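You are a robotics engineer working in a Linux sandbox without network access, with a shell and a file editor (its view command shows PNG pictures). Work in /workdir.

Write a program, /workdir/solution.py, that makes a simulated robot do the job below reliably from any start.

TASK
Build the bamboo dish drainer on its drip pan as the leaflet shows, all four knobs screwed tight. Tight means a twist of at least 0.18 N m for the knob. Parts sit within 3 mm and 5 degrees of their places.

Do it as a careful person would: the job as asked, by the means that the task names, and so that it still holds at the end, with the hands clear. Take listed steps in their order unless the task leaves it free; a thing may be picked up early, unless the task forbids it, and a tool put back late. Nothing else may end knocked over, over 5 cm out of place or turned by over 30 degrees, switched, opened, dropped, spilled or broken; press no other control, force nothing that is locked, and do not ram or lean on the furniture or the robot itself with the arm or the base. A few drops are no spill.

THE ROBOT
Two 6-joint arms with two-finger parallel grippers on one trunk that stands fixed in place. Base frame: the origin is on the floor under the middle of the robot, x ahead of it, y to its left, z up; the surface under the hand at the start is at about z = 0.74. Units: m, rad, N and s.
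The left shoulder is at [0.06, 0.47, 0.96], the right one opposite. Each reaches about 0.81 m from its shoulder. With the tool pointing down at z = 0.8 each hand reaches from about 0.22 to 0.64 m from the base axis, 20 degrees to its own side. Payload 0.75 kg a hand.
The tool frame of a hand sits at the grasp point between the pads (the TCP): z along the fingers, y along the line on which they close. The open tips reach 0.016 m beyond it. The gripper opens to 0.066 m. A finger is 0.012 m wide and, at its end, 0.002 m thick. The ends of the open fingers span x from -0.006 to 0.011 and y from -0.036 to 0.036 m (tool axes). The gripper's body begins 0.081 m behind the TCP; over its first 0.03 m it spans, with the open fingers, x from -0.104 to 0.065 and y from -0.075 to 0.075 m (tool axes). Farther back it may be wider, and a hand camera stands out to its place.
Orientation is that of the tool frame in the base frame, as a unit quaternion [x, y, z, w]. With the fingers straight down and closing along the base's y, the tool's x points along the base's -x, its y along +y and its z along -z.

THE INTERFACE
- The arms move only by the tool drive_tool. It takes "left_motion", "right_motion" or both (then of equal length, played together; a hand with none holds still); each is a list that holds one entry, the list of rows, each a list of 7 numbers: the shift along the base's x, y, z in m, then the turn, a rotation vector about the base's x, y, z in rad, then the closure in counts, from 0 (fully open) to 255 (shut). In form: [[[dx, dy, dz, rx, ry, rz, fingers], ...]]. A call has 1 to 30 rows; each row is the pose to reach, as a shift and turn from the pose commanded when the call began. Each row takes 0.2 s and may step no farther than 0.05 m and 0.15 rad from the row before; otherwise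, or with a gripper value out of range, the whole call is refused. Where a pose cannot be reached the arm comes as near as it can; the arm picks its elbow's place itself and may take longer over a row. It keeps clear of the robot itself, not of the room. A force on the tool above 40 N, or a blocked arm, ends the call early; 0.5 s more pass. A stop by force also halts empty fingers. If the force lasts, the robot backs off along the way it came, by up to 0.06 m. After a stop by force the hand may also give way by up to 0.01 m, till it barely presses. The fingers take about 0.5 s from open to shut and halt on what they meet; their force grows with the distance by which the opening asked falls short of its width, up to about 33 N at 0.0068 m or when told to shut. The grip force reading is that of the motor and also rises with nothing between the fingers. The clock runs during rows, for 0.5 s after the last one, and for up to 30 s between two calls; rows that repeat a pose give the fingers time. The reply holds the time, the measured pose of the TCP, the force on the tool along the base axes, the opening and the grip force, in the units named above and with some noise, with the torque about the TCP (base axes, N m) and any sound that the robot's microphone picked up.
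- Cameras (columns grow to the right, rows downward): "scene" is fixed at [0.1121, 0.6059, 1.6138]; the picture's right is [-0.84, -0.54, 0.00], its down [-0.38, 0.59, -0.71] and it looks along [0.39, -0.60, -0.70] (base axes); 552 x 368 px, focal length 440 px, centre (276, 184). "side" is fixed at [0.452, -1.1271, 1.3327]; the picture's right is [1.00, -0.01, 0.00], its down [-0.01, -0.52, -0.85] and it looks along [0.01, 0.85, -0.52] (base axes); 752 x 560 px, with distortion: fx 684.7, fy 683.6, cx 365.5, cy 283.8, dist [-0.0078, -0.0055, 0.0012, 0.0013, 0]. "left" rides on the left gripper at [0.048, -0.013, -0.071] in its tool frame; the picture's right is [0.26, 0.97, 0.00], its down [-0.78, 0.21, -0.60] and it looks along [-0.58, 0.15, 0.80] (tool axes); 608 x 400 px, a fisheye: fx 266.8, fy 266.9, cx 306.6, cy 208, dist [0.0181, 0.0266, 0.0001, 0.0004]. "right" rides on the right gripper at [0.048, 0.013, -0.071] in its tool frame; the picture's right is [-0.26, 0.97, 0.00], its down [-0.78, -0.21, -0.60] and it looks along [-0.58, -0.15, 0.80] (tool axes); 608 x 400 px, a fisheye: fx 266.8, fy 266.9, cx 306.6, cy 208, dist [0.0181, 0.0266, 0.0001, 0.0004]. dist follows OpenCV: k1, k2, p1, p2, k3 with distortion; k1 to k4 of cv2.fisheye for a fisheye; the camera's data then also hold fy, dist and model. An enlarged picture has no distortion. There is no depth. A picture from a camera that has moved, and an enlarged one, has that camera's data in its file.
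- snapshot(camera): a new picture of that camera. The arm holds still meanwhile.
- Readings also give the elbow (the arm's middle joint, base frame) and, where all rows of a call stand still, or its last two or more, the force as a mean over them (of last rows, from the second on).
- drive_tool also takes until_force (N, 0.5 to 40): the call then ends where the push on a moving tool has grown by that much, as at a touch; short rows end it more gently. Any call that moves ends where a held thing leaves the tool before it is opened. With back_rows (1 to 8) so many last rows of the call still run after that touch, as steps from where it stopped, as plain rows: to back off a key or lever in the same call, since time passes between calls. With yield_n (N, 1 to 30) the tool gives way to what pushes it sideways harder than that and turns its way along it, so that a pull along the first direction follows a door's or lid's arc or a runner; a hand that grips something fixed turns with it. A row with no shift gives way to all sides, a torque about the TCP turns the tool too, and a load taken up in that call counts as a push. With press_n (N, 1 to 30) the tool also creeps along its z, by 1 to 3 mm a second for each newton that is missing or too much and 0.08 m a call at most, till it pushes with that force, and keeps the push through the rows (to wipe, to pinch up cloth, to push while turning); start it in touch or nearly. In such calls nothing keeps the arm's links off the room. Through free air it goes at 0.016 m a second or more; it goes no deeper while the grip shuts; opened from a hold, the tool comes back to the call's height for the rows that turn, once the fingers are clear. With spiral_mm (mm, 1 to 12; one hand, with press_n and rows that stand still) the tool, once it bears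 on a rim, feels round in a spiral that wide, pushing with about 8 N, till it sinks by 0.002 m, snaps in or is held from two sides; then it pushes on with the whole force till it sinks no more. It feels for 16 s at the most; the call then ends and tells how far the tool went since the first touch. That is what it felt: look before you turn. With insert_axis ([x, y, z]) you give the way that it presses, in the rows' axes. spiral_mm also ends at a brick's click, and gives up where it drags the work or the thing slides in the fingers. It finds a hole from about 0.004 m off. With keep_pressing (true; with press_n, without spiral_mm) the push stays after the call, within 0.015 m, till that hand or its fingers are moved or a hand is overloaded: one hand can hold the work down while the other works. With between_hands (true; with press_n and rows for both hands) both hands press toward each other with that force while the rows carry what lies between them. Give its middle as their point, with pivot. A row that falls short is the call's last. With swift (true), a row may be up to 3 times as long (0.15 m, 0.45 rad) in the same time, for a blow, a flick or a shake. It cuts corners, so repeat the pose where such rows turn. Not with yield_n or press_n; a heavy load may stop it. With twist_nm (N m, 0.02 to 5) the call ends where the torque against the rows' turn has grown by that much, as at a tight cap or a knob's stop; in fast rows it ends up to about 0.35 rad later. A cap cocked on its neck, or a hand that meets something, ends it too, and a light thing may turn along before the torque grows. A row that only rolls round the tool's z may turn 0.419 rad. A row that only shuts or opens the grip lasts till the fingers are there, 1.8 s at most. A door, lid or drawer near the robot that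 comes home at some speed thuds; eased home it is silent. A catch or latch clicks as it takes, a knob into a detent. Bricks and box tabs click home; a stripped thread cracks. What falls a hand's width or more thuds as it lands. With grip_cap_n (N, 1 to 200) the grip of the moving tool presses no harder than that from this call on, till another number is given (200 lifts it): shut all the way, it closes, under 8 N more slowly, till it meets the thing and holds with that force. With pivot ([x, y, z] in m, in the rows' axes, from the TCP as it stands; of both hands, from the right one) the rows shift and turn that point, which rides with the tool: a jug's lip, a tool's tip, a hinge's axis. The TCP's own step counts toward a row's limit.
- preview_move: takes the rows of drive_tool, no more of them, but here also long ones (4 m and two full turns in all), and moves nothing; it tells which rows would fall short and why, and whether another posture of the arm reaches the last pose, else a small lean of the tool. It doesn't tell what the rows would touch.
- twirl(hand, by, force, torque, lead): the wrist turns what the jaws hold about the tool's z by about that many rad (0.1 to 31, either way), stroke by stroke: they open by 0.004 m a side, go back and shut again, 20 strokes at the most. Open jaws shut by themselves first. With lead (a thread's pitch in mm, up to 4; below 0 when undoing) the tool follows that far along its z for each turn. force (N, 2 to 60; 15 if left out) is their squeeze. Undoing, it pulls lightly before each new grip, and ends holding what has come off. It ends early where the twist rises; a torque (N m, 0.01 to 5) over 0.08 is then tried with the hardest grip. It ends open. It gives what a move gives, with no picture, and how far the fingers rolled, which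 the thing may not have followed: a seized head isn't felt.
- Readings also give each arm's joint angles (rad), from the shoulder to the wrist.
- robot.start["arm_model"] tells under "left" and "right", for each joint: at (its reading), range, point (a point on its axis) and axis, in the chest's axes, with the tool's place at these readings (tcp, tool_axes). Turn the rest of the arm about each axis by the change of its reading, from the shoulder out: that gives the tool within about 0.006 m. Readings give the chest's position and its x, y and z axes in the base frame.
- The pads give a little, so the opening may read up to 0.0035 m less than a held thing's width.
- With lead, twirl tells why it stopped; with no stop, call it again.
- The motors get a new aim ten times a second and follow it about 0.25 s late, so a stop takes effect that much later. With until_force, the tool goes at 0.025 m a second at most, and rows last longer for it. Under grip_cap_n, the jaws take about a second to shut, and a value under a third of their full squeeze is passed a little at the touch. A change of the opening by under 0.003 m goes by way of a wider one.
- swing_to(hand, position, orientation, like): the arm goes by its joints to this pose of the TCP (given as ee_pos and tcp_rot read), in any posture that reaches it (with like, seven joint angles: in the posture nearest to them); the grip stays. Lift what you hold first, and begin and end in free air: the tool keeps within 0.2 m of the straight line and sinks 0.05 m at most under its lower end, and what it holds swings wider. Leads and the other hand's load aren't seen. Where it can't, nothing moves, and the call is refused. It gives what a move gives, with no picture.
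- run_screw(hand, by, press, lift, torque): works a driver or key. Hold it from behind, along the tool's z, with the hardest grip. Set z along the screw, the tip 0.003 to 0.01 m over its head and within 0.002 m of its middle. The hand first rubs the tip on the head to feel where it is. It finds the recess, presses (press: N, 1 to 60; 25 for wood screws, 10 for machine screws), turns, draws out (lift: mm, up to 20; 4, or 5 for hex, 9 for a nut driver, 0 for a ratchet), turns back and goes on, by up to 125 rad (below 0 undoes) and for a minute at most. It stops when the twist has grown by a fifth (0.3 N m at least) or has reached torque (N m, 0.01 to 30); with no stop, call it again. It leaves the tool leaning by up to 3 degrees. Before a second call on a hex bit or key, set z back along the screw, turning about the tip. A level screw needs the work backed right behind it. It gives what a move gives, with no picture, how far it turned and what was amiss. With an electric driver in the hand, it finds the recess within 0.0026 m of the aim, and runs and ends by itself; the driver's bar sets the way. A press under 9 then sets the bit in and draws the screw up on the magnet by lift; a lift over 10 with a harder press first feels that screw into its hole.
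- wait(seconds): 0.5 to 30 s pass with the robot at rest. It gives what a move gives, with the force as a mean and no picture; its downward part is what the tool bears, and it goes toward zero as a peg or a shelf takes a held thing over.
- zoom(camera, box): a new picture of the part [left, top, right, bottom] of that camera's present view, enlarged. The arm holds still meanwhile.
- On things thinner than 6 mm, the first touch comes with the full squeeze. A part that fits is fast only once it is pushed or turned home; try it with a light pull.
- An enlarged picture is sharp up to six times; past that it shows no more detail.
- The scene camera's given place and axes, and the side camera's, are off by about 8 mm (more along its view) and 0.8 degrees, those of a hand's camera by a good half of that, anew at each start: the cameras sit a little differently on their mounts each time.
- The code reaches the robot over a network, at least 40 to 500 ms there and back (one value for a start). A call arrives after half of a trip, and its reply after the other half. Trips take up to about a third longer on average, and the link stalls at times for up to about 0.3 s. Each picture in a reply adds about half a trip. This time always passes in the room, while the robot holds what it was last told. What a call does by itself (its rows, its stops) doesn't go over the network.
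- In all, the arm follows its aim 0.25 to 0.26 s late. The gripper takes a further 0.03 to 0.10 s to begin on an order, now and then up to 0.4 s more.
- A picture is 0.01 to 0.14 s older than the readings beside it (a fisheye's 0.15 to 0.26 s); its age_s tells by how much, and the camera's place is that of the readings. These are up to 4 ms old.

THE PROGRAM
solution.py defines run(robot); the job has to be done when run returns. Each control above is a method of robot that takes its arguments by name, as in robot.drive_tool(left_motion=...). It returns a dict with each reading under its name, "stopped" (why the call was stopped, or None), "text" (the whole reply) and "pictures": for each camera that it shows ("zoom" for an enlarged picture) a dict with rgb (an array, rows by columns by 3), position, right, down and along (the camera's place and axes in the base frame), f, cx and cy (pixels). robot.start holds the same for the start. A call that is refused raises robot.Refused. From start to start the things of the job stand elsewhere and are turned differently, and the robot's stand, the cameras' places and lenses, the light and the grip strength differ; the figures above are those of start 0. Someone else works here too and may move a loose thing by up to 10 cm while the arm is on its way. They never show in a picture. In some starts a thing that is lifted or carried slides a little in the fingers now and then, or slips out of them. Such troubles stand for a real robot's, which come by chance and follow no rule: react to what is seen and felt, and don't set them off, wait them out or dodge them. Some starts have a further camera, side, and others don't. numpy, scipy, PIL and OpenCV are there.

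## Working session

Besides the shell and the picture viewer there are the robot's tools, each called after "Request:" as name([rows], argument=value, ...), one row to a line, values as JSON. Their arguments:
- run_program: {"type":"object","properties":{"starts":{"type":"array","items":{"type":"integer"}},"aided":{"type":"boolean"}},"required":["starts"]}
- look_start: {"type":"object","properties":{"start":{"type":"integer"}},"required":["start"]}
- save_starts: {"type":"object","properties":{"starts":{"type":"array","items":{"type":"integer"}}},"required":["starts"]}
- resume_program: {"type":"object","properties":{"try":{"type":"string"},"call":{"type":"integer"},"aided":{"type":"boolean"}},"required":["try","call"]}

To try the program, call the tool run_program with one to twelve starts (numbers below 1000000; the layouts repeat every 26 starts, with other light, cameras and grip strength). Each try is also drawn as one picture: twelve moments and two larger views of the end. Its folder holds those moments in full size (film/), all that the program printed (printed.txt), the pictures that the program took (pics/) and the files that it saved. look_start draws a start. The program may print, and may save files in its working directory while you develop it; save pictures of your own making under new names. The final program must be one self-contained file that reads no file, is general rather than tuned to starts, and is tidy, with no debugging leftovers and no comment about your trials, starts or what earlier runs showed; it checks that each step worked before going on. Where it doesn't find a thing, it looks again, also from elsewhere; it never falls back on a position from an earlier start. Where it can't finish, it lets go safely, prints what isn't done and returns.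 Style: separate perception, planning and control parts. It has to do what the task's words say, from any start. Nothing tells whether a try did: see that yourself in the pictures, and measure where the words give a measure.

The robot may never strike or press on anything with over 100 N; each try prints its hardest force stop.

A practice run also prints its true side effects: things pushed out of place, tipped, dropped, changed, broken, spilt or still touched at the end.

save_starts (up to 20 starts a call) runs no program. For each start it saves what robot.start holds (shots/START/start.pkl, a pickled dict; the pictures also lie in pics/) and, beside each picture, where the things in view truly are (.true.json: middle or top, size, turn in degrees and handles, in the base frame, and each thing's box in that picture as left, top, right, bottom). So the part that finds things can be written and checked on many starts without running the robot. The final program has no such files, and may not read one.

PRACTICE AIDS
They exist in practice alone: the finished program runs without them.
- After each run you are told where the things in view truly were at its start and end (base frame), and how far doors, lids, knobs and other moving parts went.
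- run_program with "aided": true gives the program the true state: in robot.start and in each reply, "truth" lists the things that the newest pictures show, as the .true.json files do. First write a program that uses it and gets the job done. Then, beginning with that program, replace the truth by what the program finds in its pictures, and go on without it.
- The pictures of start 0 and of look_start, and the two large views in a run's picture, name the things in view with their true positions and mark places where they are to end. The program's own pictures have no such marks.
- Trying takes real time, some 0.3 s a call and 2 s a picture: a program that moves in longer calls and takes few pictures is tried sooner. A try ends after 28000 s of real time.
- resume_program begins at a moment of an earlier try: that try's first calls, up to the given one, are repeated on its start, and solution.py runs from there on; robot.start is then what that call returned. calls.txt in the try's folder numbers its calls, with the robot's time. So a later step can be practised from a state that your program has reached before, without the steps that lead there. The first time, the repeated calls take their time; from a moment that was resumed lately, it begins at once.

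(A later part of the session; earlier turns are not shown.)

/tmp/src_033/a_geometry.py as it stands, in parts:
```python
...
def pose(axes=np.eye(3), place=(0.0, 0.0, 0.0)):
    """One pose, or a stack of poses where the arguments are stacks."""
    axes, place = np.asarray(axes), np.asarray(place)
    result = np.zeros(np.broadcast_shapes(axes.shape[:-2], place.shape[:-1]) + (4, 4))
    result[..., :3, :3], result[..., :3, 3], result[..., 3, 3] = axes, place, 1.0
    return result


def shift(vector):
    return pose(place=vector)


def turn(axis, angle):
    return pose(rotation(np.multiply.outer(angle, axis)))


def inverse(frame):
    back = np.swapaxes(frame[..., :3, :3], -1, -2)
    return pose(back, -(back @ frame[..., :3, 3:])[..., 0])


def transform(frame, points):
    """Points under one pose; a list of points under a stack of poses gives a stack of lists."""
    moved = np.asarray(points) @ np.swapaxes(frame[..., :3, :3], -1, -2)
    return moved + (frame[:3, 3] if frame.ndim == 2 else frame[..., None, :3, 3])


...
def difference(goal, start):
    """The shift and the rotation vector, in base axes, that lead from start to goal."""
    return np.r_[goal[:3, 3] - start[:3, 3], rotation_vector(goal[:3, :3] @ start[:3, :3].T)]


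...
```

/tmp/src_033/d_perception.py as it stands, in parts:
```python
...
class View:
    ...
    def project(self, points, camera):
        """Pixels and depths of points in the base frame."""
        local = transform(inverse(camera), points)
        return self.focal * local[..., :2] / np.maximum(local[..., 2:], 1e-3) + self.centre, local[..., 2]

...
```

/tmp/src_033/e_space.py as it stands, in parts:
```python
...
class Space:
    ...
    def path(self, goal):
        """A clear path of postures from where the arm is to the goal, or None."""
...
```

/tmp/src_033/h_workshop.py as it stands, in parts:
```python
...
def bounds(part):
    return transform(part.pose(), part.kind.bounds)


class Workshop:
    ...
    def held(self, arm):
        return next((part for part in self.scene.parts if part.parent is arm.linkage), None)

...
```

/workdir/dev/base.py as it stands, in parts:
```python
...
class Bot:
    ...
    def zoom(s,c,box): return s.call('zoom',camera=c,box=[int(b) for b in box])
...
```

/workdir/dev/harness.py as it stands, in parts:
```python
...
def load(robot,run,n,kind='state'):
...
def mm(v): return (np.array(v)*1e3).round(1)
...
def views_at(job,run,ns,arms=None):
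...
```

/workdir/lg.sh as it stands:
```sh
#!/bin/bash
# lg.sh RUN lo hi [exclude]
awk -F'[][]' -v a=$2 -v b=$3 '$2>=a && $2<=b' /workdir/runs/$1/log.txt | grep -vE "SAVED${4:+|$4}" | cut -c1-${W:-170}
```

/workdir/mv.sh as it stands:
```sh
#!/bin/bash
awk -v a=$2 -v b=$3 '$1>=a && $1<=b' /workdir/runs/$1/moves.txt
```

View /workdir/runs/033_start136/ov_0114.jpg

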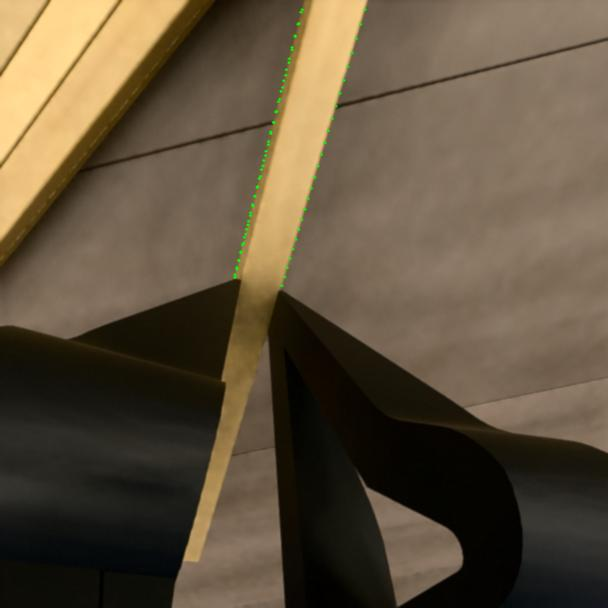

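View /workdir/runs/033_start136/film/05_291s.png

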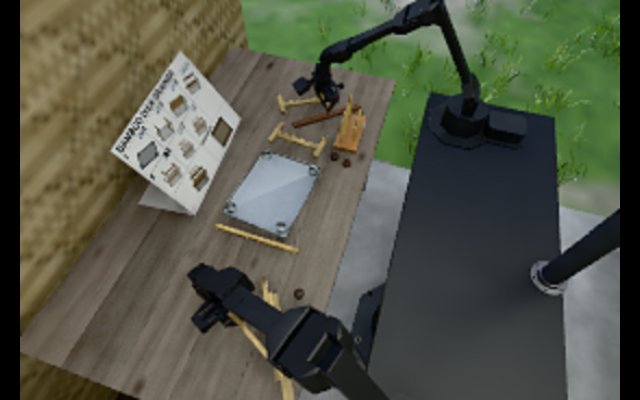

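```bash
cd /workdir && sed -n 1,330p src/d_perception.py
```

```text
# ======================================================================================
# Perception: colours
# ======================================================================================

# Colours are (lightness, red - green, green - blue) in a picture scaled so that the table
# has TABLE_RGB. Each material has a few shades, each followed by its spread.
TABLE_RGB = np.array([130.0, 112.0, 94.0])
PALETTE = {
    "table": [(135, 19, 18, 22, 4, 4), (100, 17, 17, 18, 4, 4), (62, 12, 13, 16, 3.5, 4), (66, 17, 23, 20, 3.5, 4)],
    "bamboo": [(195, 35, 62, 35, 8, 9), (135, 31, 58, 30, 6, 9), (82, 24, 49, 18, 5, 6.5), (50, 20, 37, 9, 4, 4.5),
               (180, 10, 52, 30, 12, 9)],
    "rail": [(120, 44, 28, 24, 7, 7), (88, 46, 36, 20, 7, 8), (48, 30, 28, 14, 5, 6), (24, 26, 12, 6, 4, 4)],
    "knob": [(80, 23, 14, 14, 3.5, 4.5), (50, 24, 17, 14, 3.5, 5), (27, 18, 14, 10, 3.5, 5), (13, 13, 7, 4, 3, 3)],
    "block": [(148, 53, 49, 25, 6, 7), (80, 40, 48, 20, 5, 7)],
    "steel": [(170, 0, -3, 40, 6, 8), (95, 0, 2, 28, 5, 6), (140, -10, -25, 35, 8, 12)],
    "hole": [(24, 18, 11, 14, 5, 5), (55, 27, 18, 14, 5, 6)],
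    "robot": [(12, 1, 2, 12, 3, 5), (22, 6, 9, 10, 3, 4)],
}
MATERIALS = list(PALETTE)
SHADES = np.array([shade for shades in PALETTE.values() for shade in shades], np.float32)
FIRST_SHADES = np.cumsum([0] + [len(shades) for shades in PALETTE.values()])[:-1]
TYPICAL = np.array([(110, 18, 18), (140, 32, 56), (100, 44, 30), (50, 24, 17), (140, 53, 49), (190, 1, 1),
                    (35, 20, 14), (15, 1, 3)], np.float32)
CONTRAST_SCALE = np.array([40, 7, 8], np.float32)
FEATURES = np.array([[0.5, 0.5, 0], [1, -1, 0], [0, 1, -1]])
ROBOT = MATERIALS.index("robot")


def likeness(colours):
    """For a list of colours, how well each material fits, from 0 to 1."""
    weights = SHADES[:, 3:] ** -2
    misfit = (colours ** 2 @ weights.T - 2 * colours @ (SHADES[:, :3] * weights).T
              + (SHADES[:, :3] ** 2 * weights).sum(1))
    return (1 + np.minimum.reduceat(misfit, FIRST_SHADES, axis=1) / 6) ** -4


def sample(image, pixels):
    """Bilinear samples of an image at a two-dimensional array of pixels."""
    return cv2.remap(image, pixels.astype(np.float32), None, cv2.INTER_LINEAR, borderMode=cv2.BORDER_REPLICATE)


def table_colour(views):
    """The commonest bright colour where these views meet the table's plane."""
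    colours = []
    for view in views:
        pixels = np.mgrid[6:view.size[0]:16, 6:view.size[1]:16].reshape(2, -1).T
        camera = view.pose()
        rays = view.rays(pixels, camera)
        points = camera[:3, 3] + rays * (TABLE - camera[2, 3]) / np.minimum(rays[:, 2:], -1e-6)
        pixels = pixels[(abs(points[:, 0] - 0.56) < 0.22) & (abs(points[:, 1]) < 0.6)]
        colours.append(view.rgb[pixels[:, 1], pixels[:, 0]])
    colours = np.vstack(colours)
    keys = np.log(colours + 4) @ FEATURES.T / (0.3, 0.025, 0.03)
    bright = keys[:, 0] > np.percentile(keys[:, 0], 90) - 3.5
    colours, keys = colours[bright], keys[bright]
    seeds = keys[::len(keys) // 200 + 1]
    apart = length(keys - seeds[:, None])
    return np.median(colours[apart[np.exp(-apart ** 2 / 2).sum(1).argmax()] < 2], axis=0)


# ======================================================================================
# Perception: outlines in one picture
# ======================================================================================

class View:
    """An enlarged, hence undistorted, picture from a hand's camera."""

    PLAY = np.r_[[0.0003] * 3, [0.001] * 3]

    def __init__(self, picture, linkage, other):
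        self.linkage, self.gap = linkage, linkage.gap
        self.other, self.other_posture = other, (other.joints.copy(), other.gap)
        left, _, right = np.linalg.svd(np.array([picture["right"], picture["down"], picture["along"]]).T)
        camera = pose(left @ right, picture["position"])
        self.joints = linkage.read_joints(camera @ inverse(CAMERA_MOUNTS[linkage.name]))
        self.focal, self.centre = picture["f"], np.array([picture["cx"], picture["cy"]]) - 0.5
        self.rgb = cv2.GaussianBlur(np.asarray(picture["rgb"], np.float32), (0, 0), 0.7)
        self.size = np.array(self.rgb.shape[1::-1])
        self.colours = None
        self.play = np.zeros(6)

    def balance(self, table_rgb):
        self.colours = cv2.transform(self.rgb, FEATURES * (TABLE_RGB / table_rgb))
        self.rgb = None

    def pose(self):
        return self.linkage.pose(self.joints) @ small_pose(self.play) @ self.linkage.mount()

    def project(self, points, camera):
        """Pixels and depths of points in the base frame."""
        local = transform(inverse(camera), points)
        return self.focal * local[..., :2] / np.maximum(local[..., 2:], 1e-3) + self.centre, local[..., 2]

    def rays(self, pixels, camera):
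        return np.c_[(pixels - self.centre) / self.focal, np.ones(len(pixels))] @ camera[:3, :3].T

    def contains(self, pixels, margin=4):
        return ((pixels > margin) & (pixels < self.size - 1 - margin)).all(-1)

    def robot_solids(self):
        return self.linkage.solids(self.joints, self.gap, True) + self.other.solids(*self.other_posture)


def cast(solids, eye, rays):
    """The depth and the material at which each ray first meets one of the (solid, pose) pairs."""
    depth, material = np.full(len(rays), np.inf), np.zeros(len(rays), int)
    directions = unit(rays)
    for solid, frame in solids:
        towards = transform(frame, solid.middle) - eye
        spare = towards @ towards - solid.radius ** 2
        near = np.flatnonzero(directions @ towards > np.sqrt(spare)) if spare > 0 else np.arange(len(rays))
        if not len(near):
            continue
        normals = solid.planes[:, :3] @ frame[:3, :3].T
        rate = normals @ rays[near].T + 1e-12
        reach = -(normals @ (eye - frame[:3, 3]) + solid.planes[:, 3])[:, None] / rate
        enter = np.where(rate < 0, reach, -np.inf).max(0)
        hit = (enter > 0) & (enter < np.where(rate > 0, reach, np.inf).min(0)) & (enter < depth[near])
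        depth[near[hit]], material[near[hit]] = enter[hit], MATERIALS.index(solid.material)
    return depth, material


def silhouette(solid, eye, spacing):
    """Points on a solid's outline, spacing radians apart as seen from the eye, with outward normals."""
    sides = solid.edge_planes[..., :3] @ eye + solid.edge_planes[..., 3]
    edges = solid.edges[sides[:, 0] * sides[:, 1] < 0]
    first, second = unit(edges[:, 0] - eye), unit(edges[:, 1] - eye)
    spans = length(first - second) / spacing
    ends = np.cumsum(spans)
    marks = np.arange(0.5, spans.sum())
    edge = np.searchsorted(ends, marks)
    share = ((ends[edge] - marks) / spans[edge])[:, None]
    weights = np.stack([share, 1 - share], 1) / length(edges[edge] - eye)[..., None]
    normals = unit(np.cross(first[edge], second[edge]))
    return (edges[edge] * weights).sum(1) / weights.sum(1), -normals * np.sign(normals @ (solid.middle - eye))[:, None]


class Outline:
    """Points where the outlines of parts should show in a view, and the edges found near them."""

    def __init__(self, view, parts, scenery):
        self.view, self.parts = view, parts
        camera = view.pose()
        eye = camera[:3, 3]
        rows = [np.zeros((0, 8))]
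        for index, part in enumerate(parts):
            frame = part.pose()
            pixels, depth = view.project(transform(frame, part.kind.bounds), camera)
            if (depth < 0.02).all() or (pixels.max(0) < 0).any() or (pixels.min(0) > view.size).any():
                continue
            for solid in part.kind.solids:
                spacing = (2.5 if solid.radius < 0.02 else 5.0) / view.focal
                points, normals = silhouette(solid, transform(inverse(frame), eye), spacing)
                tags = np.full((len(points), 2), (index, MATERIALS.index(solid.material)))
                rows.append(np.hstack([points, normals, tags]))
        self.rows = np.vstack(rows)
        self.locate()
        rays = view.rays(self.pixels, camera) * self.depth[:, None]
        grazing = (unit(rays)[:, 2] > -0.3) & (length(rays) > 0.17)
        self.keep((self.depth > 0.02) & view.contains(self.pixels) & ~grazing)
        probes = np.vstack([self.pixels - 1.5 * self.normals, self.pixels + 2.5 * self.normals])
        depths, materials = cast(scenery + view.robot_solids(), eye, view.rays(probes, camera))
        (inner_depth, outer_depth), (inner, outer) = depths.reshape(2, -1), materials.reshape(2, -1)
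        self.rows = np.c_[self.rows, outer]
        self.keep((inner == self.inside) & (abs(inner_depth - self.depth) < 0.012)
                  & (outer != inner) & (outer != ROBOT) & (outer_depth > self.depth - 0.006))
        self.edges = self.strength = self.hidden = self.matched = None

    def keep(self, chosen):
        self.rows = self.rows[chosen]
        self.locate()

    def locate(self):
        """Projects the points by the present estimate; levers tell how a twist moves them across the outline."""
        camera = self.view.pose()
        self.owner, self.inside = self.rows[:, 6].astype(int), self.rows[:, 7].astype(int)
        frames = np.array([part.pose() for part in self.parts]).reshape(-1, 4, 4)[self.owner]
        points = (frames[:, :3, :3] @ self.rows[:, :3, None])[..., 0] + frames[:, :3, 3]
        self.normals = unit((frames[:, :3, :3] @ self.rows[:, 3:6, None])[..., 0] @ camera[:3, :2])
        self.pixels, self.depth = self.view.project(points, camera)
        slope = ((self.pixels - self.view.centre) * self.normals).sum(1)
        gradient = np.c_[self.normals * self.view.focal, -slope] @ camera[:3, :3].T / self.depth[:, None]
        self.levers = np.c_[gradient, np.cross(points, gradient)]
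        self.groups = [(self.parts[index], np.flatnonzero(self.owner == index)) for index in np.unique(self.owner)]

    def search(self, reach):
        """Finds, up to reach pixels across the outline, the three best edges of the right colours."""
        steps = np.arange(-int(reach.max()) - 4, int(reach.max()) + 5.0)
        lines = self.pixels[:, None] + steps[:, None] * self.normals[:, None]
        along = self.normals[:, None, ::-1] * (1.5, -1.5)
        colours = sum(sample(self.view.colours, lines + k * along) for k in (-1, 0, 1)) / 3
        outside = self.rows[:, 8].astype(int)
        contrast = TYPICAL[self.inside] - TYPICAL[outside]
        key = contrast / CONTRAST_SCALE ** 2
        signal = (colours @ (key / (key * contrast).sum(1)[:, None])[..., None])[..., 0]
        slope = signal[:, :-2] - signal[:, 2:]
        before, here, after = slope[:, 2:-4], slope[:, 3:-3], slope[:, 4:-2]
        drop = (signal[:, 1:-7] + signal[:, 2:-6] - signal[:, 6:-2] - signal[:, 7:-1]) / 2
        row, column = np.nonzero((here >= before) & (here > after) & (drop > 0.22) & (here > 0.1)
                                 & (abs(steps[4:-4]) <= reach[:, None]) & self.view.contains(lines[:, 4:-4], 2))
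        rivals = np.tile(np.isin(MATERIALS, ("table", "steel", "robot", "bamboo")), (len(row), 1))
        count = np.arange(len(row))
        rivals[count, outside[row]], rivals[count, self.inside[row]] = True, False
        shares = []
        for first in (1, 6):
            fits = likeness((colours[row, column + first] + colours[row, column + first + 1]) / 2)
            own = fits[count, self.inside[row]]
            shares.append(own / (own + (fits * rivals).max(1) + 1e-4))
        strength = np.zeros(here.shape)
        strength[row, column] = (np.minimum(drop[row, column] / 0.7, 1) * shares[0] * (1 - shares[1])
                                 * (fits.argmax(1) != ROBOT))
        offsets = steps[4:-4] + 0.5 * (before - after) / np.minimum(before - 2 * here + after, -1e-6)
        best = np.argsort(-strength / (1 + (steps[4:-4] / reach[:, None]) ** 2), axis=1)[:, :3]
        self.strength = np.take_along_axis(strength * (strength > 0.2), best, 1)
        self.edges = self.pixels[:, None] + np.take_along_axis(offsets, best, 1)[..., None] * self.normals[:, None]
        beside = colours[:, len(steps) // 2 + np.array([-2, 3])].reshape(-1, 3)
        self.hidden = (likeness(beside).argmax(1) == ROBOT).reshape(-1, 2).any(1)

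    def noise(self):
        """The pixels by which an edge may miss a rightly placed outline."""
        return np.hypot(0.5, 0.00025 * self.view.focal / self.depth)

    def residuals(self, scale):
        """For each point, the way to its likeliest edge in pixels, and a weight that discounts strays."""
        offsets = ((self.edges - self.pixels[:, None]) * self.normals[:, None]).sum(2)
        weights = self.strength / (1 + (offsets / scale[:, None]) ** 2) ** 2
        chosen = np.arange(len(offsets)), weights.argmax(1)
        self.matched = (self.strength[chosen] > 0) & (abs(offsets[chosen]) < 3 * self.noise())
        return offsets[chosen], weights[chosen]

    def telling(self):
        """How much each point counts as evidence. A knob's edge is easily lost in its own shadow on a rail."""
        faint = (self.inside == MATERIALS.index("knob")) & (self.rows[:, 8] == MATERIALS.index("rail"))
        return np.where(faint & ~self.matched, 0.25, 1.0) * ~self.hidden


@dataclass
class Evidence:
    """How many outline points of a part should have shown, the share that did, and that share at its ends."""
    points: int = 0
    share: float = 0.0
    ends: float = 1.0

    @property
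    def confirms(self):
        return self.points >= 12 and self.share >= 0.5

    @property
    def refutes(self):
        return self.points >= 12 and self.share < 0.3

    @property
    def merit(self):
        return self.share - 0.3 * (1 - self.ends)


def weigh_evidence(part, outlines):
    """The few points that alone fix a direction, such as a slat's ends, count for more."""
    rows = [np.c_[outline.levers[:, :3], outline.matched, outline.telling()][group]
            for outline in outlines for owner, group in outline.groups if owner is part]
    rows = np.vstack(rows + [np.zeros((0, 5))])
    ways, matched, telling = unit(rows[:, :3]), rows[:, 3], rows[:, 4]
    if not telling.any():
        return Evidence()
    weights = (ways @ np.linalg.inv(ways.T @ ways / len(ways) + 0.1 * np.eye(3)) * ways).sum(1)
    lengthwise = telling * (ways @ part.pose()[:3, (part.kind.high - part.kind.low).argmax()]) ** 2
    return Evidence(int(telling.sum()), np.average(matched, weights=weights * telling),
                    (matched @ lengthwise + 0.5) / (lengthwise.sum() + 0.5))


def pooled(items):
    points, shares, ends = np.reshape([astuple(item) for item in items], (-1, 3)).T
    return Evidence(int(points.sum()), *np.array([shares, ends]) @ points / max(points.sum(), 1))


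# ======================================================================================
# Perception: the estimate of the whole scene
# ======================================================================================

class Part:
    """A thing of the kit. It rides on its parent: the pan, the block, a hand, or None for the table."""

    def __init__(self, kind, parent=None, local=None):
        self.kind, self.parent, self.local = kind, parent, local
        self.slots = self.seat = self.last_pose = None
        self.tight, self.mishaps = False, 0

    def __str__(self):
        return self.kind.name

    def root(self):
        return self.parent.root() if isinstance(self.parent, Part) else self

    @property
    def located(self):
        return self.local is not None and self.root().local is not None

    def pose(self):
        return self.local if self.parent is None else self.parent.pose() @ self.local

    def middle(self):
        return transform(self.pose(), self.kind.middle)

    def ideal(self):
        return self.seat.nearest(self.local)

    def twists(self, size):
        result = np.zeros((6, size)) if self.parent is None else self.parent.twists(size)
        result[:, self.slots] = adjoint(self.pose())
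        return result


def lying(shift_spread, turn_spread):
    """The spread of a part that lies flat on something level."""
    return np.array([shift_spread, shift_spread, 0.0001, 0.0007, 0.0007, turn_spread])


class Scene:
    """A Kalman filter over the arms' errors and the parts' poses, fed with outlines."""

    def __init__(self, linkages):
        self.linkages = linkages
        self.parts = [Part(kind) for kind in LOOSE_KINDS]
        self.pan, self.block = self.parts[:2]
        self.parts += [Part(kind, self.block, local) for kind, local in PEGS_IN_BLOCK]
        size = 0
        for thing in self.linkages + self.parts:
            count = 6 if isinstance(thing, Part) else 18
            thing.slots, size = np.arange(size, size + count), size + count
        self.covariance = np.zeros((size, size))
```

```bash
cd /workdir && cat dev/tools.py; cat src/a_geometry.py | sed -n 1,166p
```

```text
import sys,os;os.environ['OMP_NUM_THREADS']='1';os.environ['OPENBLAS_NUM_THREADS']='1';sys.path[:0]=['/workdir/dev','/workdir']
import lib,pickle,json,glob,time
from lib import *
from PIL import Image
from mont import montage
np.set_printoptions(precision=3,suppress=True,linewidth=170)
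def rgb(v): return np.clip(cv2.transform(v.colours,np.linalg.inv(FEATURES)),0,255).astype(np.uint8)
def draw(o,sc=1):
    im=cv2.resize(rgb(o.view),None,fx=sc,fy=sc)
    for p,m,h in zip(o.pixels,o.matched,o.hidden):
        cv2.circle(im,tuple(np.round(((p+.5)*sc-.5)*16).astype(int)),11,(0,0,255) if h else (0,255,0) if m else (255,0,0),-1,cv2.LINE_AA,4)
    return im
def chartim(c):
    col=np.array([(90,80,70),(255,255,0),(255,0,0),(255,0,255),(255,140,0),(0,200,255),(0,255,0),(0,0,0)])
    return ((c.shares@col)*c.seen[:,None]).reshape(c.SHAPE+(3,)).astype(np.uint8)[::-1,::-1].copy()
def compare(scene,truth):
    E=[]
    for t in truth:
        c=[p for p in scene.located() if p.kind.name==t['name']]
        if c: E.append(min((p.middle()-t['centre'] for p in c),key=length))
    E=np.array(E)*1e3;return 'mean %s maxdev %.1f'%(E.mean(0).round(1),length(E-E.mean(0)).max())
def load_survey(run):
    L={'right':Linkage('right',[.06,-.47,.96]),'left':Linkage('left',[.06,.47,.96])};V=[]
    for l in L.values(): l.joints=np.array([.2*l.side,-.35,1.95,0,1.4,0])
    for h,f in zip(['right']*8+['left']*8,sorted(glob.glob(run+'/pics/*_zoom.png'))):
        p=json.load(open(f[:-3]+'json'));p['rgb']=np.array(Image.open(f).convert('RGB'));V.append(View(p,L[h],L['left' if h=='right' else 'right']))
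    for l in L.values():
        W=[v for v in V if v.linkage is l];c=table_colour(W)
        for v in W: v.balance(c)
    return Scene(list(L.values())),V
def top(s,title='',S=700):
    im=np.full((int(.75*S),int(1.6*S),3),255,np.uint8);P=lambda p:np.int32(np.c_[(.7-p[:,1])*S,(.95-p[:,0])*S])
    lo,hi=s.table;cv2.polylines(im,[P(np.array([lo,(lo[0],hi[1]),hi,(hi[0],lo[1])]))],True,(150,150,150))
    col=dict(bamboo=(200,170,0),rail=(160,60,20),knob=(90,0,90),block=(255,150,60),steel=(170,200,220),hole=(0,0,0),robot=(90,90,90))
    for so,F in sorted(s.solids()+s.fixtures,key=lambda x:transform(x[1],x[0].corners)[:,2].max()): cv2.fillConvexPoly(im,cv2.convexHull(P(transform(F,so.corners))),col[so.material])
    for l in s.linkages:
        for r in(.578,.7): cv2.circle(im,tuple(P(l.shoulder[None])[0].tolist()),int(r*S),(0,180,0))
    cv2.putText(im,title,(5,25),0,.8,(0,0,0));return im
def load_cal(n):
    run,E,P,t,C,fx=pickle.load(open(f'/workdir/dev/cal/{n}.pkl','rb'));s,V=load_survey(run);s.table,s.covariance=t,C;s.fixtures=[(Solid(c,m),F) for c,m,F in fx]
    for l,e in zip(s.linkages,E): l.errors=e
    for p,x in zip(s.parts,P): p.local=x
    return s,V
"""Builds the bamboo dish drainer on its drip pan with a two-armed robot.

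The file has these parts: geometry, the kit, the robot's kinematics, perception
(pictures to poses), planning (poses to grasps and places), control (the arms) and the job.
Lengths are in metres, angles in radians, poses are 4 x 4 matrices.
"""
import itertools
import time
from collections import Counter
from contextlib import suppress
from dataclasses import astuple, dataclass
from functools import cached_property

import cv2
import numpy as np
from scipy.spatial import ConvexHull
from scipy.spatial.distance import cdist
from scipy.spatial.transform import Rotation

# ======================================================================================
# Geometry
# ======================================================================================

X, Y, Z = np.eye(3)
MM = 0.001
TABLE = 0.74


def rotation(vector):
    return Rotation.from_rotvec(np.reshape(vector, (-1, 3))).as_matrix().reshape(np.shape(vector) + (3,))


def rotation_vector(matrix):
    return Rotation.from_matrix(matrix).as_rotvec()


def length(vectors):
    return np.linalg.norm(vectors, axis=-1)


def unit(vectors):
    return vectors / np.maximum(length(vectors), 1e-12)[..., None]


def wrap(angle, period=2 * np.pi):
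    return (angle + period / 2) % period - period / 2


def pose(axes=np.eye(3), place=(0.0, 0.0, 0.0)):
    """One pose, or a stack of poses where the arguments are stacks."""
    axes, place = np.asarray(axes), np.asarray(place)
    result = np.zeros(np.broadcast_shapes(axes.shape[:-2], place.shape[:-1]) + (4, 4))
    result[..., :3, :3], result[..., :3, 3], result[..., 3, 3] = axes, place, 1.0
    return result


def shift(vector):
    return pose(place=vector)


def turn(axis, angle):
    return pose(rotation(np.multiply.outer(angle, axis)))


def inverse(frame):
    back = np.swapaxes(frame[..., :3, :3], -1, -2)
    return pose(back, -(back @ frame[..., :3, 3:])[..., 0])


def transform(frame, points):
    """Points under one pose; a list of points under a stack of poses gives a stack of lists."""
    moved = np.asarray(points) @ np.swapaxes(frame[..., :3, :3], -1, -2)
    return moved + (frame[:3, 3] if frame.ndim == 2 else frame[..., None, :3, 3])


def levelled(frame):
    return flat_pose(*frame[:2, 3], heading(frame))


def small_pose(twist):
    return pose(rotation(twist[3:]), twist[:3])


def difference(goal, start):
    """The shift and the rotation vector, in base axes, that lead from start to goal."""
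    return np.r_[goal[:3, 3] - start[:3, 3], rotation_vector(goal[:3, :3] @ start[:3, :3].T)]


def displaced(frame, step):
    return pose(rotation(step[3:]) @ frame[:3, :3], frame[:3, 3] + step[:3])


def adjoint(frame):
    """Carries a twist (shift, turn) from a frame's own axes to its parent's."""
    axes = frame[:3, :3]
    result = np.zeros((6, 6))
    result[:3, :3] = result[3:, 3:] = axes
    x, y, z = frame[:3, 3]
    result[:3, 3:] = np.array([[0, -z, y], [z, 0, -x], [-y, x, 0]]) @ axes
    return result


def heading(frame):
    return np.arctan2(frame[..., 1, 0], frame[..., 0, 0])


def flat_pose(x, y, yaw, z=TABLE):
    x, y, yaw, z = np.broadcast_arrays(x, y, yaw, z)
    return pose(rotation(yaw[..., None] * Z), np.stack([x, y, z], -1))


def aligning(source, target):
    """The least rotation that turns one direction into another."""
    return Rotation.align_vectors([target], [source])[0].as_matrix()


class Solid:
    """A convex solid of one material, given by its corners in millimetres."""

    def __init__(self, corners, material):
        self.corners = np.array(corners, float) * MM
        self.material = material
        self.low, self.high = self.corners.min(0), self.corners.max(0)
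        self.middle = self.corners.mean(0)
        self.radius = length(self.corners - self.middle).max()
        hull = ConvexHull(self.corners)
        planes = hull.equations
        face, corner = np.nonzero(hull.neighbors > np.arange(len(planes))[:, None])
        other = hull.neighbors[face, corner]
        sharp = (planes[face, :3] * planes[other, :3]).sum(1) < 1 - 1e-7
        ends = [hull.simplices[face, (corner + k) % 3] for k in (1, 2)]
        self.edges = self.corners[np.stack(ends, 1)[sharp]]
        self.edge_planes = np.stack([planes[face], planes[other]], 1)[sharp]
        self.planes = planes[np.unique(planes.round(6), axis=0, return_index=True)[1]]

    def contains(self, points):
        return (points @ self.planes[:, :3].T + self.planes[:, 3] < 0).all(1)


def scattered(count):
    """Points spread evenly through the unit cube."""
    return (0.5 + np.outer(np.arange(count), 1.2207440846 ** -np.arange(1.0, 4))) % 1


def cloud(solids, spacing):
    """Points spread over solids, about so far apart."""
    lines = [np.linspace(a, b, int(length(a - b) / spacing) + 2) for solid in solids for a, b in (
        solid.edges if len(solid.corners) > 12 else itertools.combinations(solid.corners, 2))]
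    points = np.vstack([solid.corners for solid in solids] + lines)
    return points[np.unique((points / spacing).round(), axis=0, return_index=True)[1]]


def box(xs, ys, zs):
    return list(itertools.product(xs, ys, zs))


def lathe(profile, x=0.0, y=0.0, sides=24):
    """Corners of a round solid with the given (radius, height) profile."""
    swell = 2 / (1 + np.cos(np.pi / sides))
    return [(x + swell * r * np.cos(a), y + swell * r * np.sin(a), z)
            for r, z in profile for a in np.arange(sides) * 2 * np.pi / sides]


def rounded_rectangle(half_x, half_y, radius, z):
    return [(sx * (half_x - radius + radius * np.cos(a)), sy * (half_y - radius + radius * np.sin(a)), z)
            for sx in (-1, 1) for sy in (-1, 1) for a in np.linspace(0, np.pi / 2, 5)]
```

```bash
cd /workdir/dev && cat > /tmp/a.py <<'E'
import sys; sys.path.insert(0,'/workdir/dev')
from harness import *
job,x=load(None,'033_start136',114,'look')
arm=job.hands.arms[1];p=job.held()[0]
v=views_at(job,'033_start136',[114],[arm])[0]
print(v.size,p.local)
L0=p.local
for a in (-.5,-.4,-.3,-.2,-.1,0,.1,.2,.3,.4,.5):
    F=arm.linkage.pose()@shift([0,0,.012])@turn(Y,a)@shift([0,0,-.012])@L0
    pts=transform(F,np.array([[-.133,0,.016],[.133,0,.016]]))
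    print(a,(v.project(pts,v.pose())[0]*608/v.size.max()).round().ravel(),mm(pts[:,2]))
job2,x=load(None,'033_start136',114,'state')
p=job2.held()[0];print(difference(inverse(p.local),inverse(L0))*1e3, mm(bounds(p)[:,2]))
E
python3 /tmp/a.py; grep -E "^11[1-4] " ../runs/033_start136/calls.txt | cut -c1-2500
```

```text
[608 608] [[-0.981 -0.005  0.192  0.031]
 [-0.006  1.    -0.002 -0.001]
 [-0.192 -0.004 -0.981  0.025]
 [ 0.     0.     0.     1.   ]]
-0.5 [ 365. -238.  166.  733.] [719.  845.2]
-0.4 [ 400. -355.  168.  692.] [734.3 836.6]
-0.3 [ 452. -522.  170.  657.] [750.2 827.4]
-0.2 [ 535. -787.  172.  625.] [766.5 817.9]
-0.1 [  692. -1282.   175.   595.] [783.  808.1]
0 [ 1108. -2582.   177.   569.] [799.5 798.1]
0.1 [  5693. -16840.    180.    544.] [816. 788.]
0.2 [ 14883. -42494.    183.    521.] [832.2 777.9]
0.3 [ 14743. -38767.    186.    499.] [847.9 768. ]
0.4 [ 14465. -34677.    189.    479.] [863.1 758.2]
0.5 [ 14051. -30263.    192.    459.] [877.5 748.8]
[  0.682  -0.268   5.517 -30.863  97.155   2.224] [761.5 777.4 761.9 777.9 785.8 801.8 786.3 802.2]
111 283.4 s drive_tool
112 285.1 s drive_tool
113 290.6 s drive_tool
114 291.2 s zoom
```

```bash
cd /workdir && cat > solution.py <<'E'
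def run(robot):
    print(robot.start['left_ee_pos'],robot.start['left_tcp_rot'],robot.start['left_joint angles'])
    for c in ('left','scene'):
        r=robot.snapshot(camera=c)
        for t in r['truth']:
            if t['name']=='slat': print(c,{k:v for k,v in t.items() if k not in('box','name')})
    robot.zoom(camera='scene',box=[120,170,320,360])
E
```

```text
(no output)
```

Request:
resume_program(try="033_start136", call=112, aided=true)

```text
start 136: the program ran to its end; ended at 287 s after 3 calls; force stops 0; side effects: dishrack slat1 is still touched; picture: runs/034_start136/film.png
truly, at the start (base frame, m): drip pan middle [0.579, -0.094, 0.753], turned -96.0 degrees; end frame middle [0.575, -0.327, 0.75], turned -96.0 degrees; end frame middle [0.628, -0.517, 0.75], turned -60.0 degrees; slat middle [0.565, 0.083, 0.748], turned -1.0 degrees; slat middle [0.573, 0.121, 0.748], turned 1.0 degrees; slat middle [0.573, 0.166, 0.748], turned -175.0 degrees; slat middle [0.596, 0.212, 0.748], turned -2.0 degrees; slat middle [0.579, 0.249, 0.748], turned 1.0 degrees; four-peg rail middle [0.489, 0.37, 0.747], turned -27.0 degrees; long peg middle [0.429, -0.344, 0.803], turned -89.0 degrees; long peg middle [0.43, -0.386, 0.803], turned -89.0 degrees; long peg middle [0.43, -0.428, 0.803], turned -89.0 degrees; long peg middle [0.431, -0.47, 0.803], turned -89.0 degrees; three-peg rail middle [0.423, -0.098, 0.747], turned -87.0 degrees; short peg middle [0.387, -0.365, 0.786], turned -89.0 degrees; short peg middle [0.388, -0.407, 0.786], turned -89.0 degrees
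truly, at the end (base frame, m): drip pan middle [0.579, -0.094, 0.753], turned -96.0 degrees; end frame middle [0.575, -0.327, 0.75], turned -96.0 degrees; end frame middle [0.628, -0.517, 0.75], turned -60.0 degrees; slat middle [0.565, 0.083, 0.748], turned -1.0 degrees; slat middle [0.571, 0.123, 0.785], turned 0.0 degrees; slat middle [0.573, 0.166, 0.748], turned -175.0 degrees; slat middle [0.596, 0.212, 0.748], turned -2.0 degrees; slat middle [0.579, 0.249, 0.748], turned 1.0 degrees; four-peg rail middle [0.489, 0.37, 0.747], turned -27.0 degrees; long peg middle [0.429, -0.344, 0.803], turned -89.0 degrees; long peg middle [0.43, -0.386, 0.803], turned -89.0 degrees; long peg middle [0.43, -0.428, 0.803], turned -89.0 degrees; long peg middle [0.431, -0.47, 0.803], turned -89.0 degrees; three-peg rail middle [0.513, -0.467, 0.747], turned 40.0 degrees; short peg middle [0.387, -0.365, 0.786], turned -89.0 degrees; short peg middle [0.388, -0.407, 0.786], turned -89.0 degrees
[0.5343, 0.118, 0.7967] [0.994, -0.016, 0.109, -0.013] [0.691, 0.93, 0.0, 0.979, -0.178, 1.082, -2.41]
left {'centre': [0.565, 0.083, 0.748], 'size': [0.266, 0.012, 0.016], 'yaw': -1.0, 'tilt': 0, 'foot_top_z': [0.74, 0.756]}
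left {'centre': [0.571, 0.123, 0.784], 'size': [0.266, 0.012, 0.016], 'yaw': 0.0, 'tilt': 1, 'foot_top_z': [0.775, 0.794]}
left {'centre': [0.573, 0.166, 0.748], 'size': [0.266, 0.012, 0.016], 'yaw': -175.0, 'tilt': 0, 'foot_top_z': [0.74, 0.756]}
left {'centre': [0.596, 0.212, 0.748], 'size': [0.266, 0.012, 0.016], 'yaw': -2.0, 'tilt': 0, 'foot_top_z': [0.74, 0.756]}
left {'centre': [0.579, 0.249, 0.748], 'size': [0.266, 0.012, 0.016], 'yaw': 1.0, 'tilt': 0, 'foot_top_z': [0.74, 0.756]}
scene {'centre': [0.565, 0.083, 0.748], 'size': [0.266, 0.012, 0.016], 'yaw': -1.0, 'tilt': 0, 'foot_top_z': [0.74, 0.756]}
scene {'centre': [0.571, 0.123, 0.785], 'size': [0.266, 0.012, 0.016], 'yaw': 0.0, 'tilt': 1, 'foot_top_z': [0.775, 0.794]}
scene {'centre': [0.573, 0.166, 0.748], 'size': [0.266, 0.012, 0.016], 'yaw': -175.0, 'tilt': 0, 'foot_top_z': [0.74, 0.756]}
scene {'centre': [0.596, 0.212, 0.748], 'size': [0.266, 0.012, 0.016], 'yaw': -2.0, 'tilt': 0, 'foot_top_z': [0.74, 0.756]}
scene {'centre': [0.579, 0.249, 0.748], 'size': [0.266, 0.012, 0.016], 'yaw': 1.0, 'tilt': 0, 'foot_top_z': [0.74, 0.756]}
```

Request:
resume_program(try="033_start136", call=113, aided=true)

```text
start 136: the program ran to its end; ended at 292 s after 3 calls; force stops 0; side effects: dishrack rail0 on the floor; dishrack slat1 is still touched; picture: runs/035_start136/film.png
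truly, at the start (base frame, m): drip pan middle [0.579, -0.094, 0.753], turned -96.0 degrees; end frame middle [0.575, -0.327, 0.75], turned -96.0 degrees; end frame middle [0.628, -0.517, 0.75], turned -60.0 degrees; slat middle [0.565, 0.083, 0.748], turned -1.0 degrees; slat middle [0.573, 0.121, 0.748], turned 1.0 degrees; slat middle [0.573, 0.166, 0.748], turned -175.0 degrees; slat middle [0.596, 0.212, 0.748], turned -2.0 degrees; slat middle [0.579, 0.249, 0.748], turned 1.0 degrees; four-peg rail middle [0.489, 0.37, 0.747], turned -27.0 degrees; long peg middle [0.429, -0.344, 0.803], turned -89.0 degrees; long peg middle [0.43, -0.386, 0.803], turned -89.0 degrees; long peg middle [0.43, -0.428, 0.803], turned -89.0 degrees; long peg middle [0.431, -0.47, 0.803], turned -89.0 degrees; three-peg rail middle [0.423, -0.098, 0.747], turned -87.0 degrees; short peg middle [0.387, -0.365, 0.786], turned -89.0 degrees; short peg middle [0.388, -0.407, 0.786], turned -89.0 degrees
truly, at the end (base frame, m): drip pan middle [0.579, -0.094, 0.753], turned -96.0 degrees; end frame middle [0.575, -0.327, 0.75], turned -96.0 degrees; end frame middle [0.628, -0.517, 0.75], turned -60.0 degrees; slat middle [0.565, 0.083, 0.748], turned -1.0 degrees; slat middle [0.473, 0.341, 0.777], turned 153.0 degrees; slat middle [0.433, 0.301, 0.748], turned -60.0 degrees; slat middle [0.397, 0.339, 0.748], turned 120.0 degrees; slat middle [0.384, 0.337, 0.748], turned 120.0 degrees; four-peg rail middle [0.198, 0.45, 0.007], turned -172.0 degrees; long peg middle [0.429, -0.344, 0.803], turned -89.0 degrees; long peg middle [0.43, -0.386, 0.803], turned -89.0 degrees; long peg middle [0.43, -0.428, 0.803], turned -89.0 degrees; long peg middle [0.431, -0.47, 0.803], turned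 -89.0 degrees; three-peg rail middle [0.513, -0.467, 0.747], turned 40.0 degrees; short peg middle [0.387, -0.365, 0.786], turned -89.0 degrees; short peg middle [0.388, -0.407, 0.786], turned -89.0 degrees
[0.5071, 0.3223, 0.801] [0.252, 0.963, 0.043, -0.086] [0.349, 0.731, 0.0, 1.351, -0.073, 1.241, -0.134]
left {'centre': [0.565, 0.083, 0.748], 'size': [0.266, 0.012, 0.016], 'yaw': -1.0, 'tilt': 0, 'foot_top_z': [0.74, 0.756]}
left {'centre': [0.474, 0.341, 0.777], 'size': [0.266, 0.012, 0.016], 'yaw': 153.0, 'tilt': 6, 'foot_top_z': [0.756, 0.798]}
left {'centre': [0.433, 0.301, 0.748], 'size': [0.266, 0.012, 0.016], 'yaw': -60.0, 'tilt': 0, 'foot_top_z': [0.74, 0.756]}
left {'centre': [0.397, 0.339, 0.748], 'size': [0.266, 0.012, 0.016], 'yaw': 120.0, 'tilt': 0, 'foot_top_z': [0.74, 0.756]}
left {'centre': [0.384, 0.337, 0.748], 'size': [0.266, 0.012, 0.016], 'yaw': 120.0, 'tilt': 0, 'foot_top_z': [0.74, 0.756]}
scene {'centre': [0.565, 0.083, 0.748], 'size': [0.266, 0.012, 0.016], 'yaw': -1.0, 'tilt': 0, 'foot_top_z': [0.74, 0.756]}
scene {'centre': [0.474, 0.341, 0.777], 'size': [0.266, 0.012, 0.016], 'yaw': 153.0, 'tilt': 6, 'foot_top_z': [0.756, 0.798]}
scene {'centre': [0.433, 0.301, 0.748], 'size': [0.266, 0.012, 0.016], 'yaw': -60.0, 'tilt': 0, 'foot_top_z': [0.74, 0.756]}
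scene {'centre': [0.397, 0.339, 0.748], 'size': [0.266, 0.012, 0.016], 'yaw': 120.0, 'tilt': 0, 'foot_top_z': [0.74, 0.756]}
scene {'centre': [0.384, 0.337, 0.748], 'size': [0.266, 0.012, 0.016], 'yaw': 120.0, 'tilt': 0, 'foot_top_z': [0.74, 0.756]}
```

```bash
cd /workdir && W=220 ./lg.sh 033_start134 183 215 "hunt|side"; ./mv.sh 033_start134 190 204 | cut -c1-200
```

```text
[183]    closed 0.0111 0.012
[185] OP leg slat (0.40,0.01,0) ('(0.58,-0.76,-162)', 145, None) t 398 real 441 cpu 86
[187]    look ra:77/85 fr:33/100 sl:99/95 sl:109/100
[194]    look ra:93/90 sl:156/94 sl:187/96
[194] OP slide drip pan (0.60,-0.22,-91) ('R114/20', '(0.42,-0.02,-88)') t 413 real 455 cpu 87
[197]    look pa:78/100
[200]    closed 0.0292 0.03
[201] CALL drive_tool None ['right hand out of reach, approached as far as the arm can: row 13 (row 13: the arm would meet the other arm; short by 0.012 m and 0.0 rad)']
[201]    behind [-106.7 111.1] [-2.9 -8.0 2.4] -0.09052 0.0286
[201] SETBACK the robot refused a move: row 1 steps farther than a row can; nothing moved
[203] OP slide drip pan (0.52,-0.13,-91) ('R114/20', '(0.42,-0.02,-88)') t 438 real 476 cpu 93
[207]    look pa:78/100
[215]    closed 0.0292 0.03
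190 r 2 [-0.2 -2.1 -2.2 -0.0 -0.0 0.0] 255 [572.4 -769.0 764.1] [-7.5, 5.0, 5.4] [-0.09, 0.06, -0.04] 0.0111
191 r 2 [-0.6 -1.2 -2.0 0.0 0.0 -0.0] 255 [572.7 -769.5 763.9] [-6.8, 5.2, 5.5] [-0.04, 0.12, -0.04] 0.0111
192 r 2 [1.6 1.1 5.2 0.0 0.0 0.0] 165 [569.9 -772.2 763.7] [-5.0, 3.8, 1.8] [-0.05, -0.08, -0.07] 0.0232
193 r 3 [0.3 -0.1 37.0 -5.3 -5.1 5.3] 165 [567.6 -770.6 783.4] [0.1, 0.1, -2.6] [-0.03, -0.1, -0.02] 0.0232
195 r 30 [54.0 441.8 28.7 833.2 385.8 -2100.6] 91 [624.1 -335.7 816.9] [5.8, 1.4, -1.9] [-0.01, 0.02, -0.01] 0.0421
196 r 18 [-118.7 232.6 2.9 -695.1 -400.8 2192.6] 91 [506.2 -104.9 819.9] [7.0, 5.3, -2.0] [-0.06, 0.13, -0.03] 0.0421
198 r 3 [4.9 1.6 -42.1 5.4 20.2 -21.2] 91 [510.4 -102.7 790.8] [-4.1, -4.3, 2.0] [-0.13, 0.02, 0.03] 0.0421
199 r 4 [-6.1 -1.1 -22.0 0.0 -0.0 -0.0] 91 [509.2 -103.4 772.4] [1.4, 1.2, 1.1] [-0.05, 0.09, -0.03] 0.0421
200 r 2 [3.4 1.5 8.0 0.0 0.0 0.0] 255 [507.1 -103.9 772.0] [-6.0, -4.3, 0.2] [0.06, -0.13, -0.02] 0.0292
201 r 26 [-190.0 201.1 -2.0 -12.9 35.4 70.7] 255 [428.7 -17.9 771.9] [-2.9, -8.0, 2.4] [0.22, -0.01, -0.03] 0.0286
202 r 2 [1.5 -0.4 4.7 0.0 0.0 0.0] 96 [423.3 -13.9 771.8] [-2.6, -4.3, -0.7] [0.08, -0.11, 0.02] 0.0408
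203 r 3 [0.4 2.2 38.3 13.2 -3.3 3.6] 96 [422.4 -11.3 798.7] [0.5, 0.5, -3.9] [0.07, -0.08, 0.02] 0.0408
204 r 16 [-94.5 -520.2 240.4 87.8 226.2 -1222.7] 91 [332.8 -523.3 1062.4] [3.3, -0.9, 1.5] [-0.09, -0.09, -0.05] 0.0424
```

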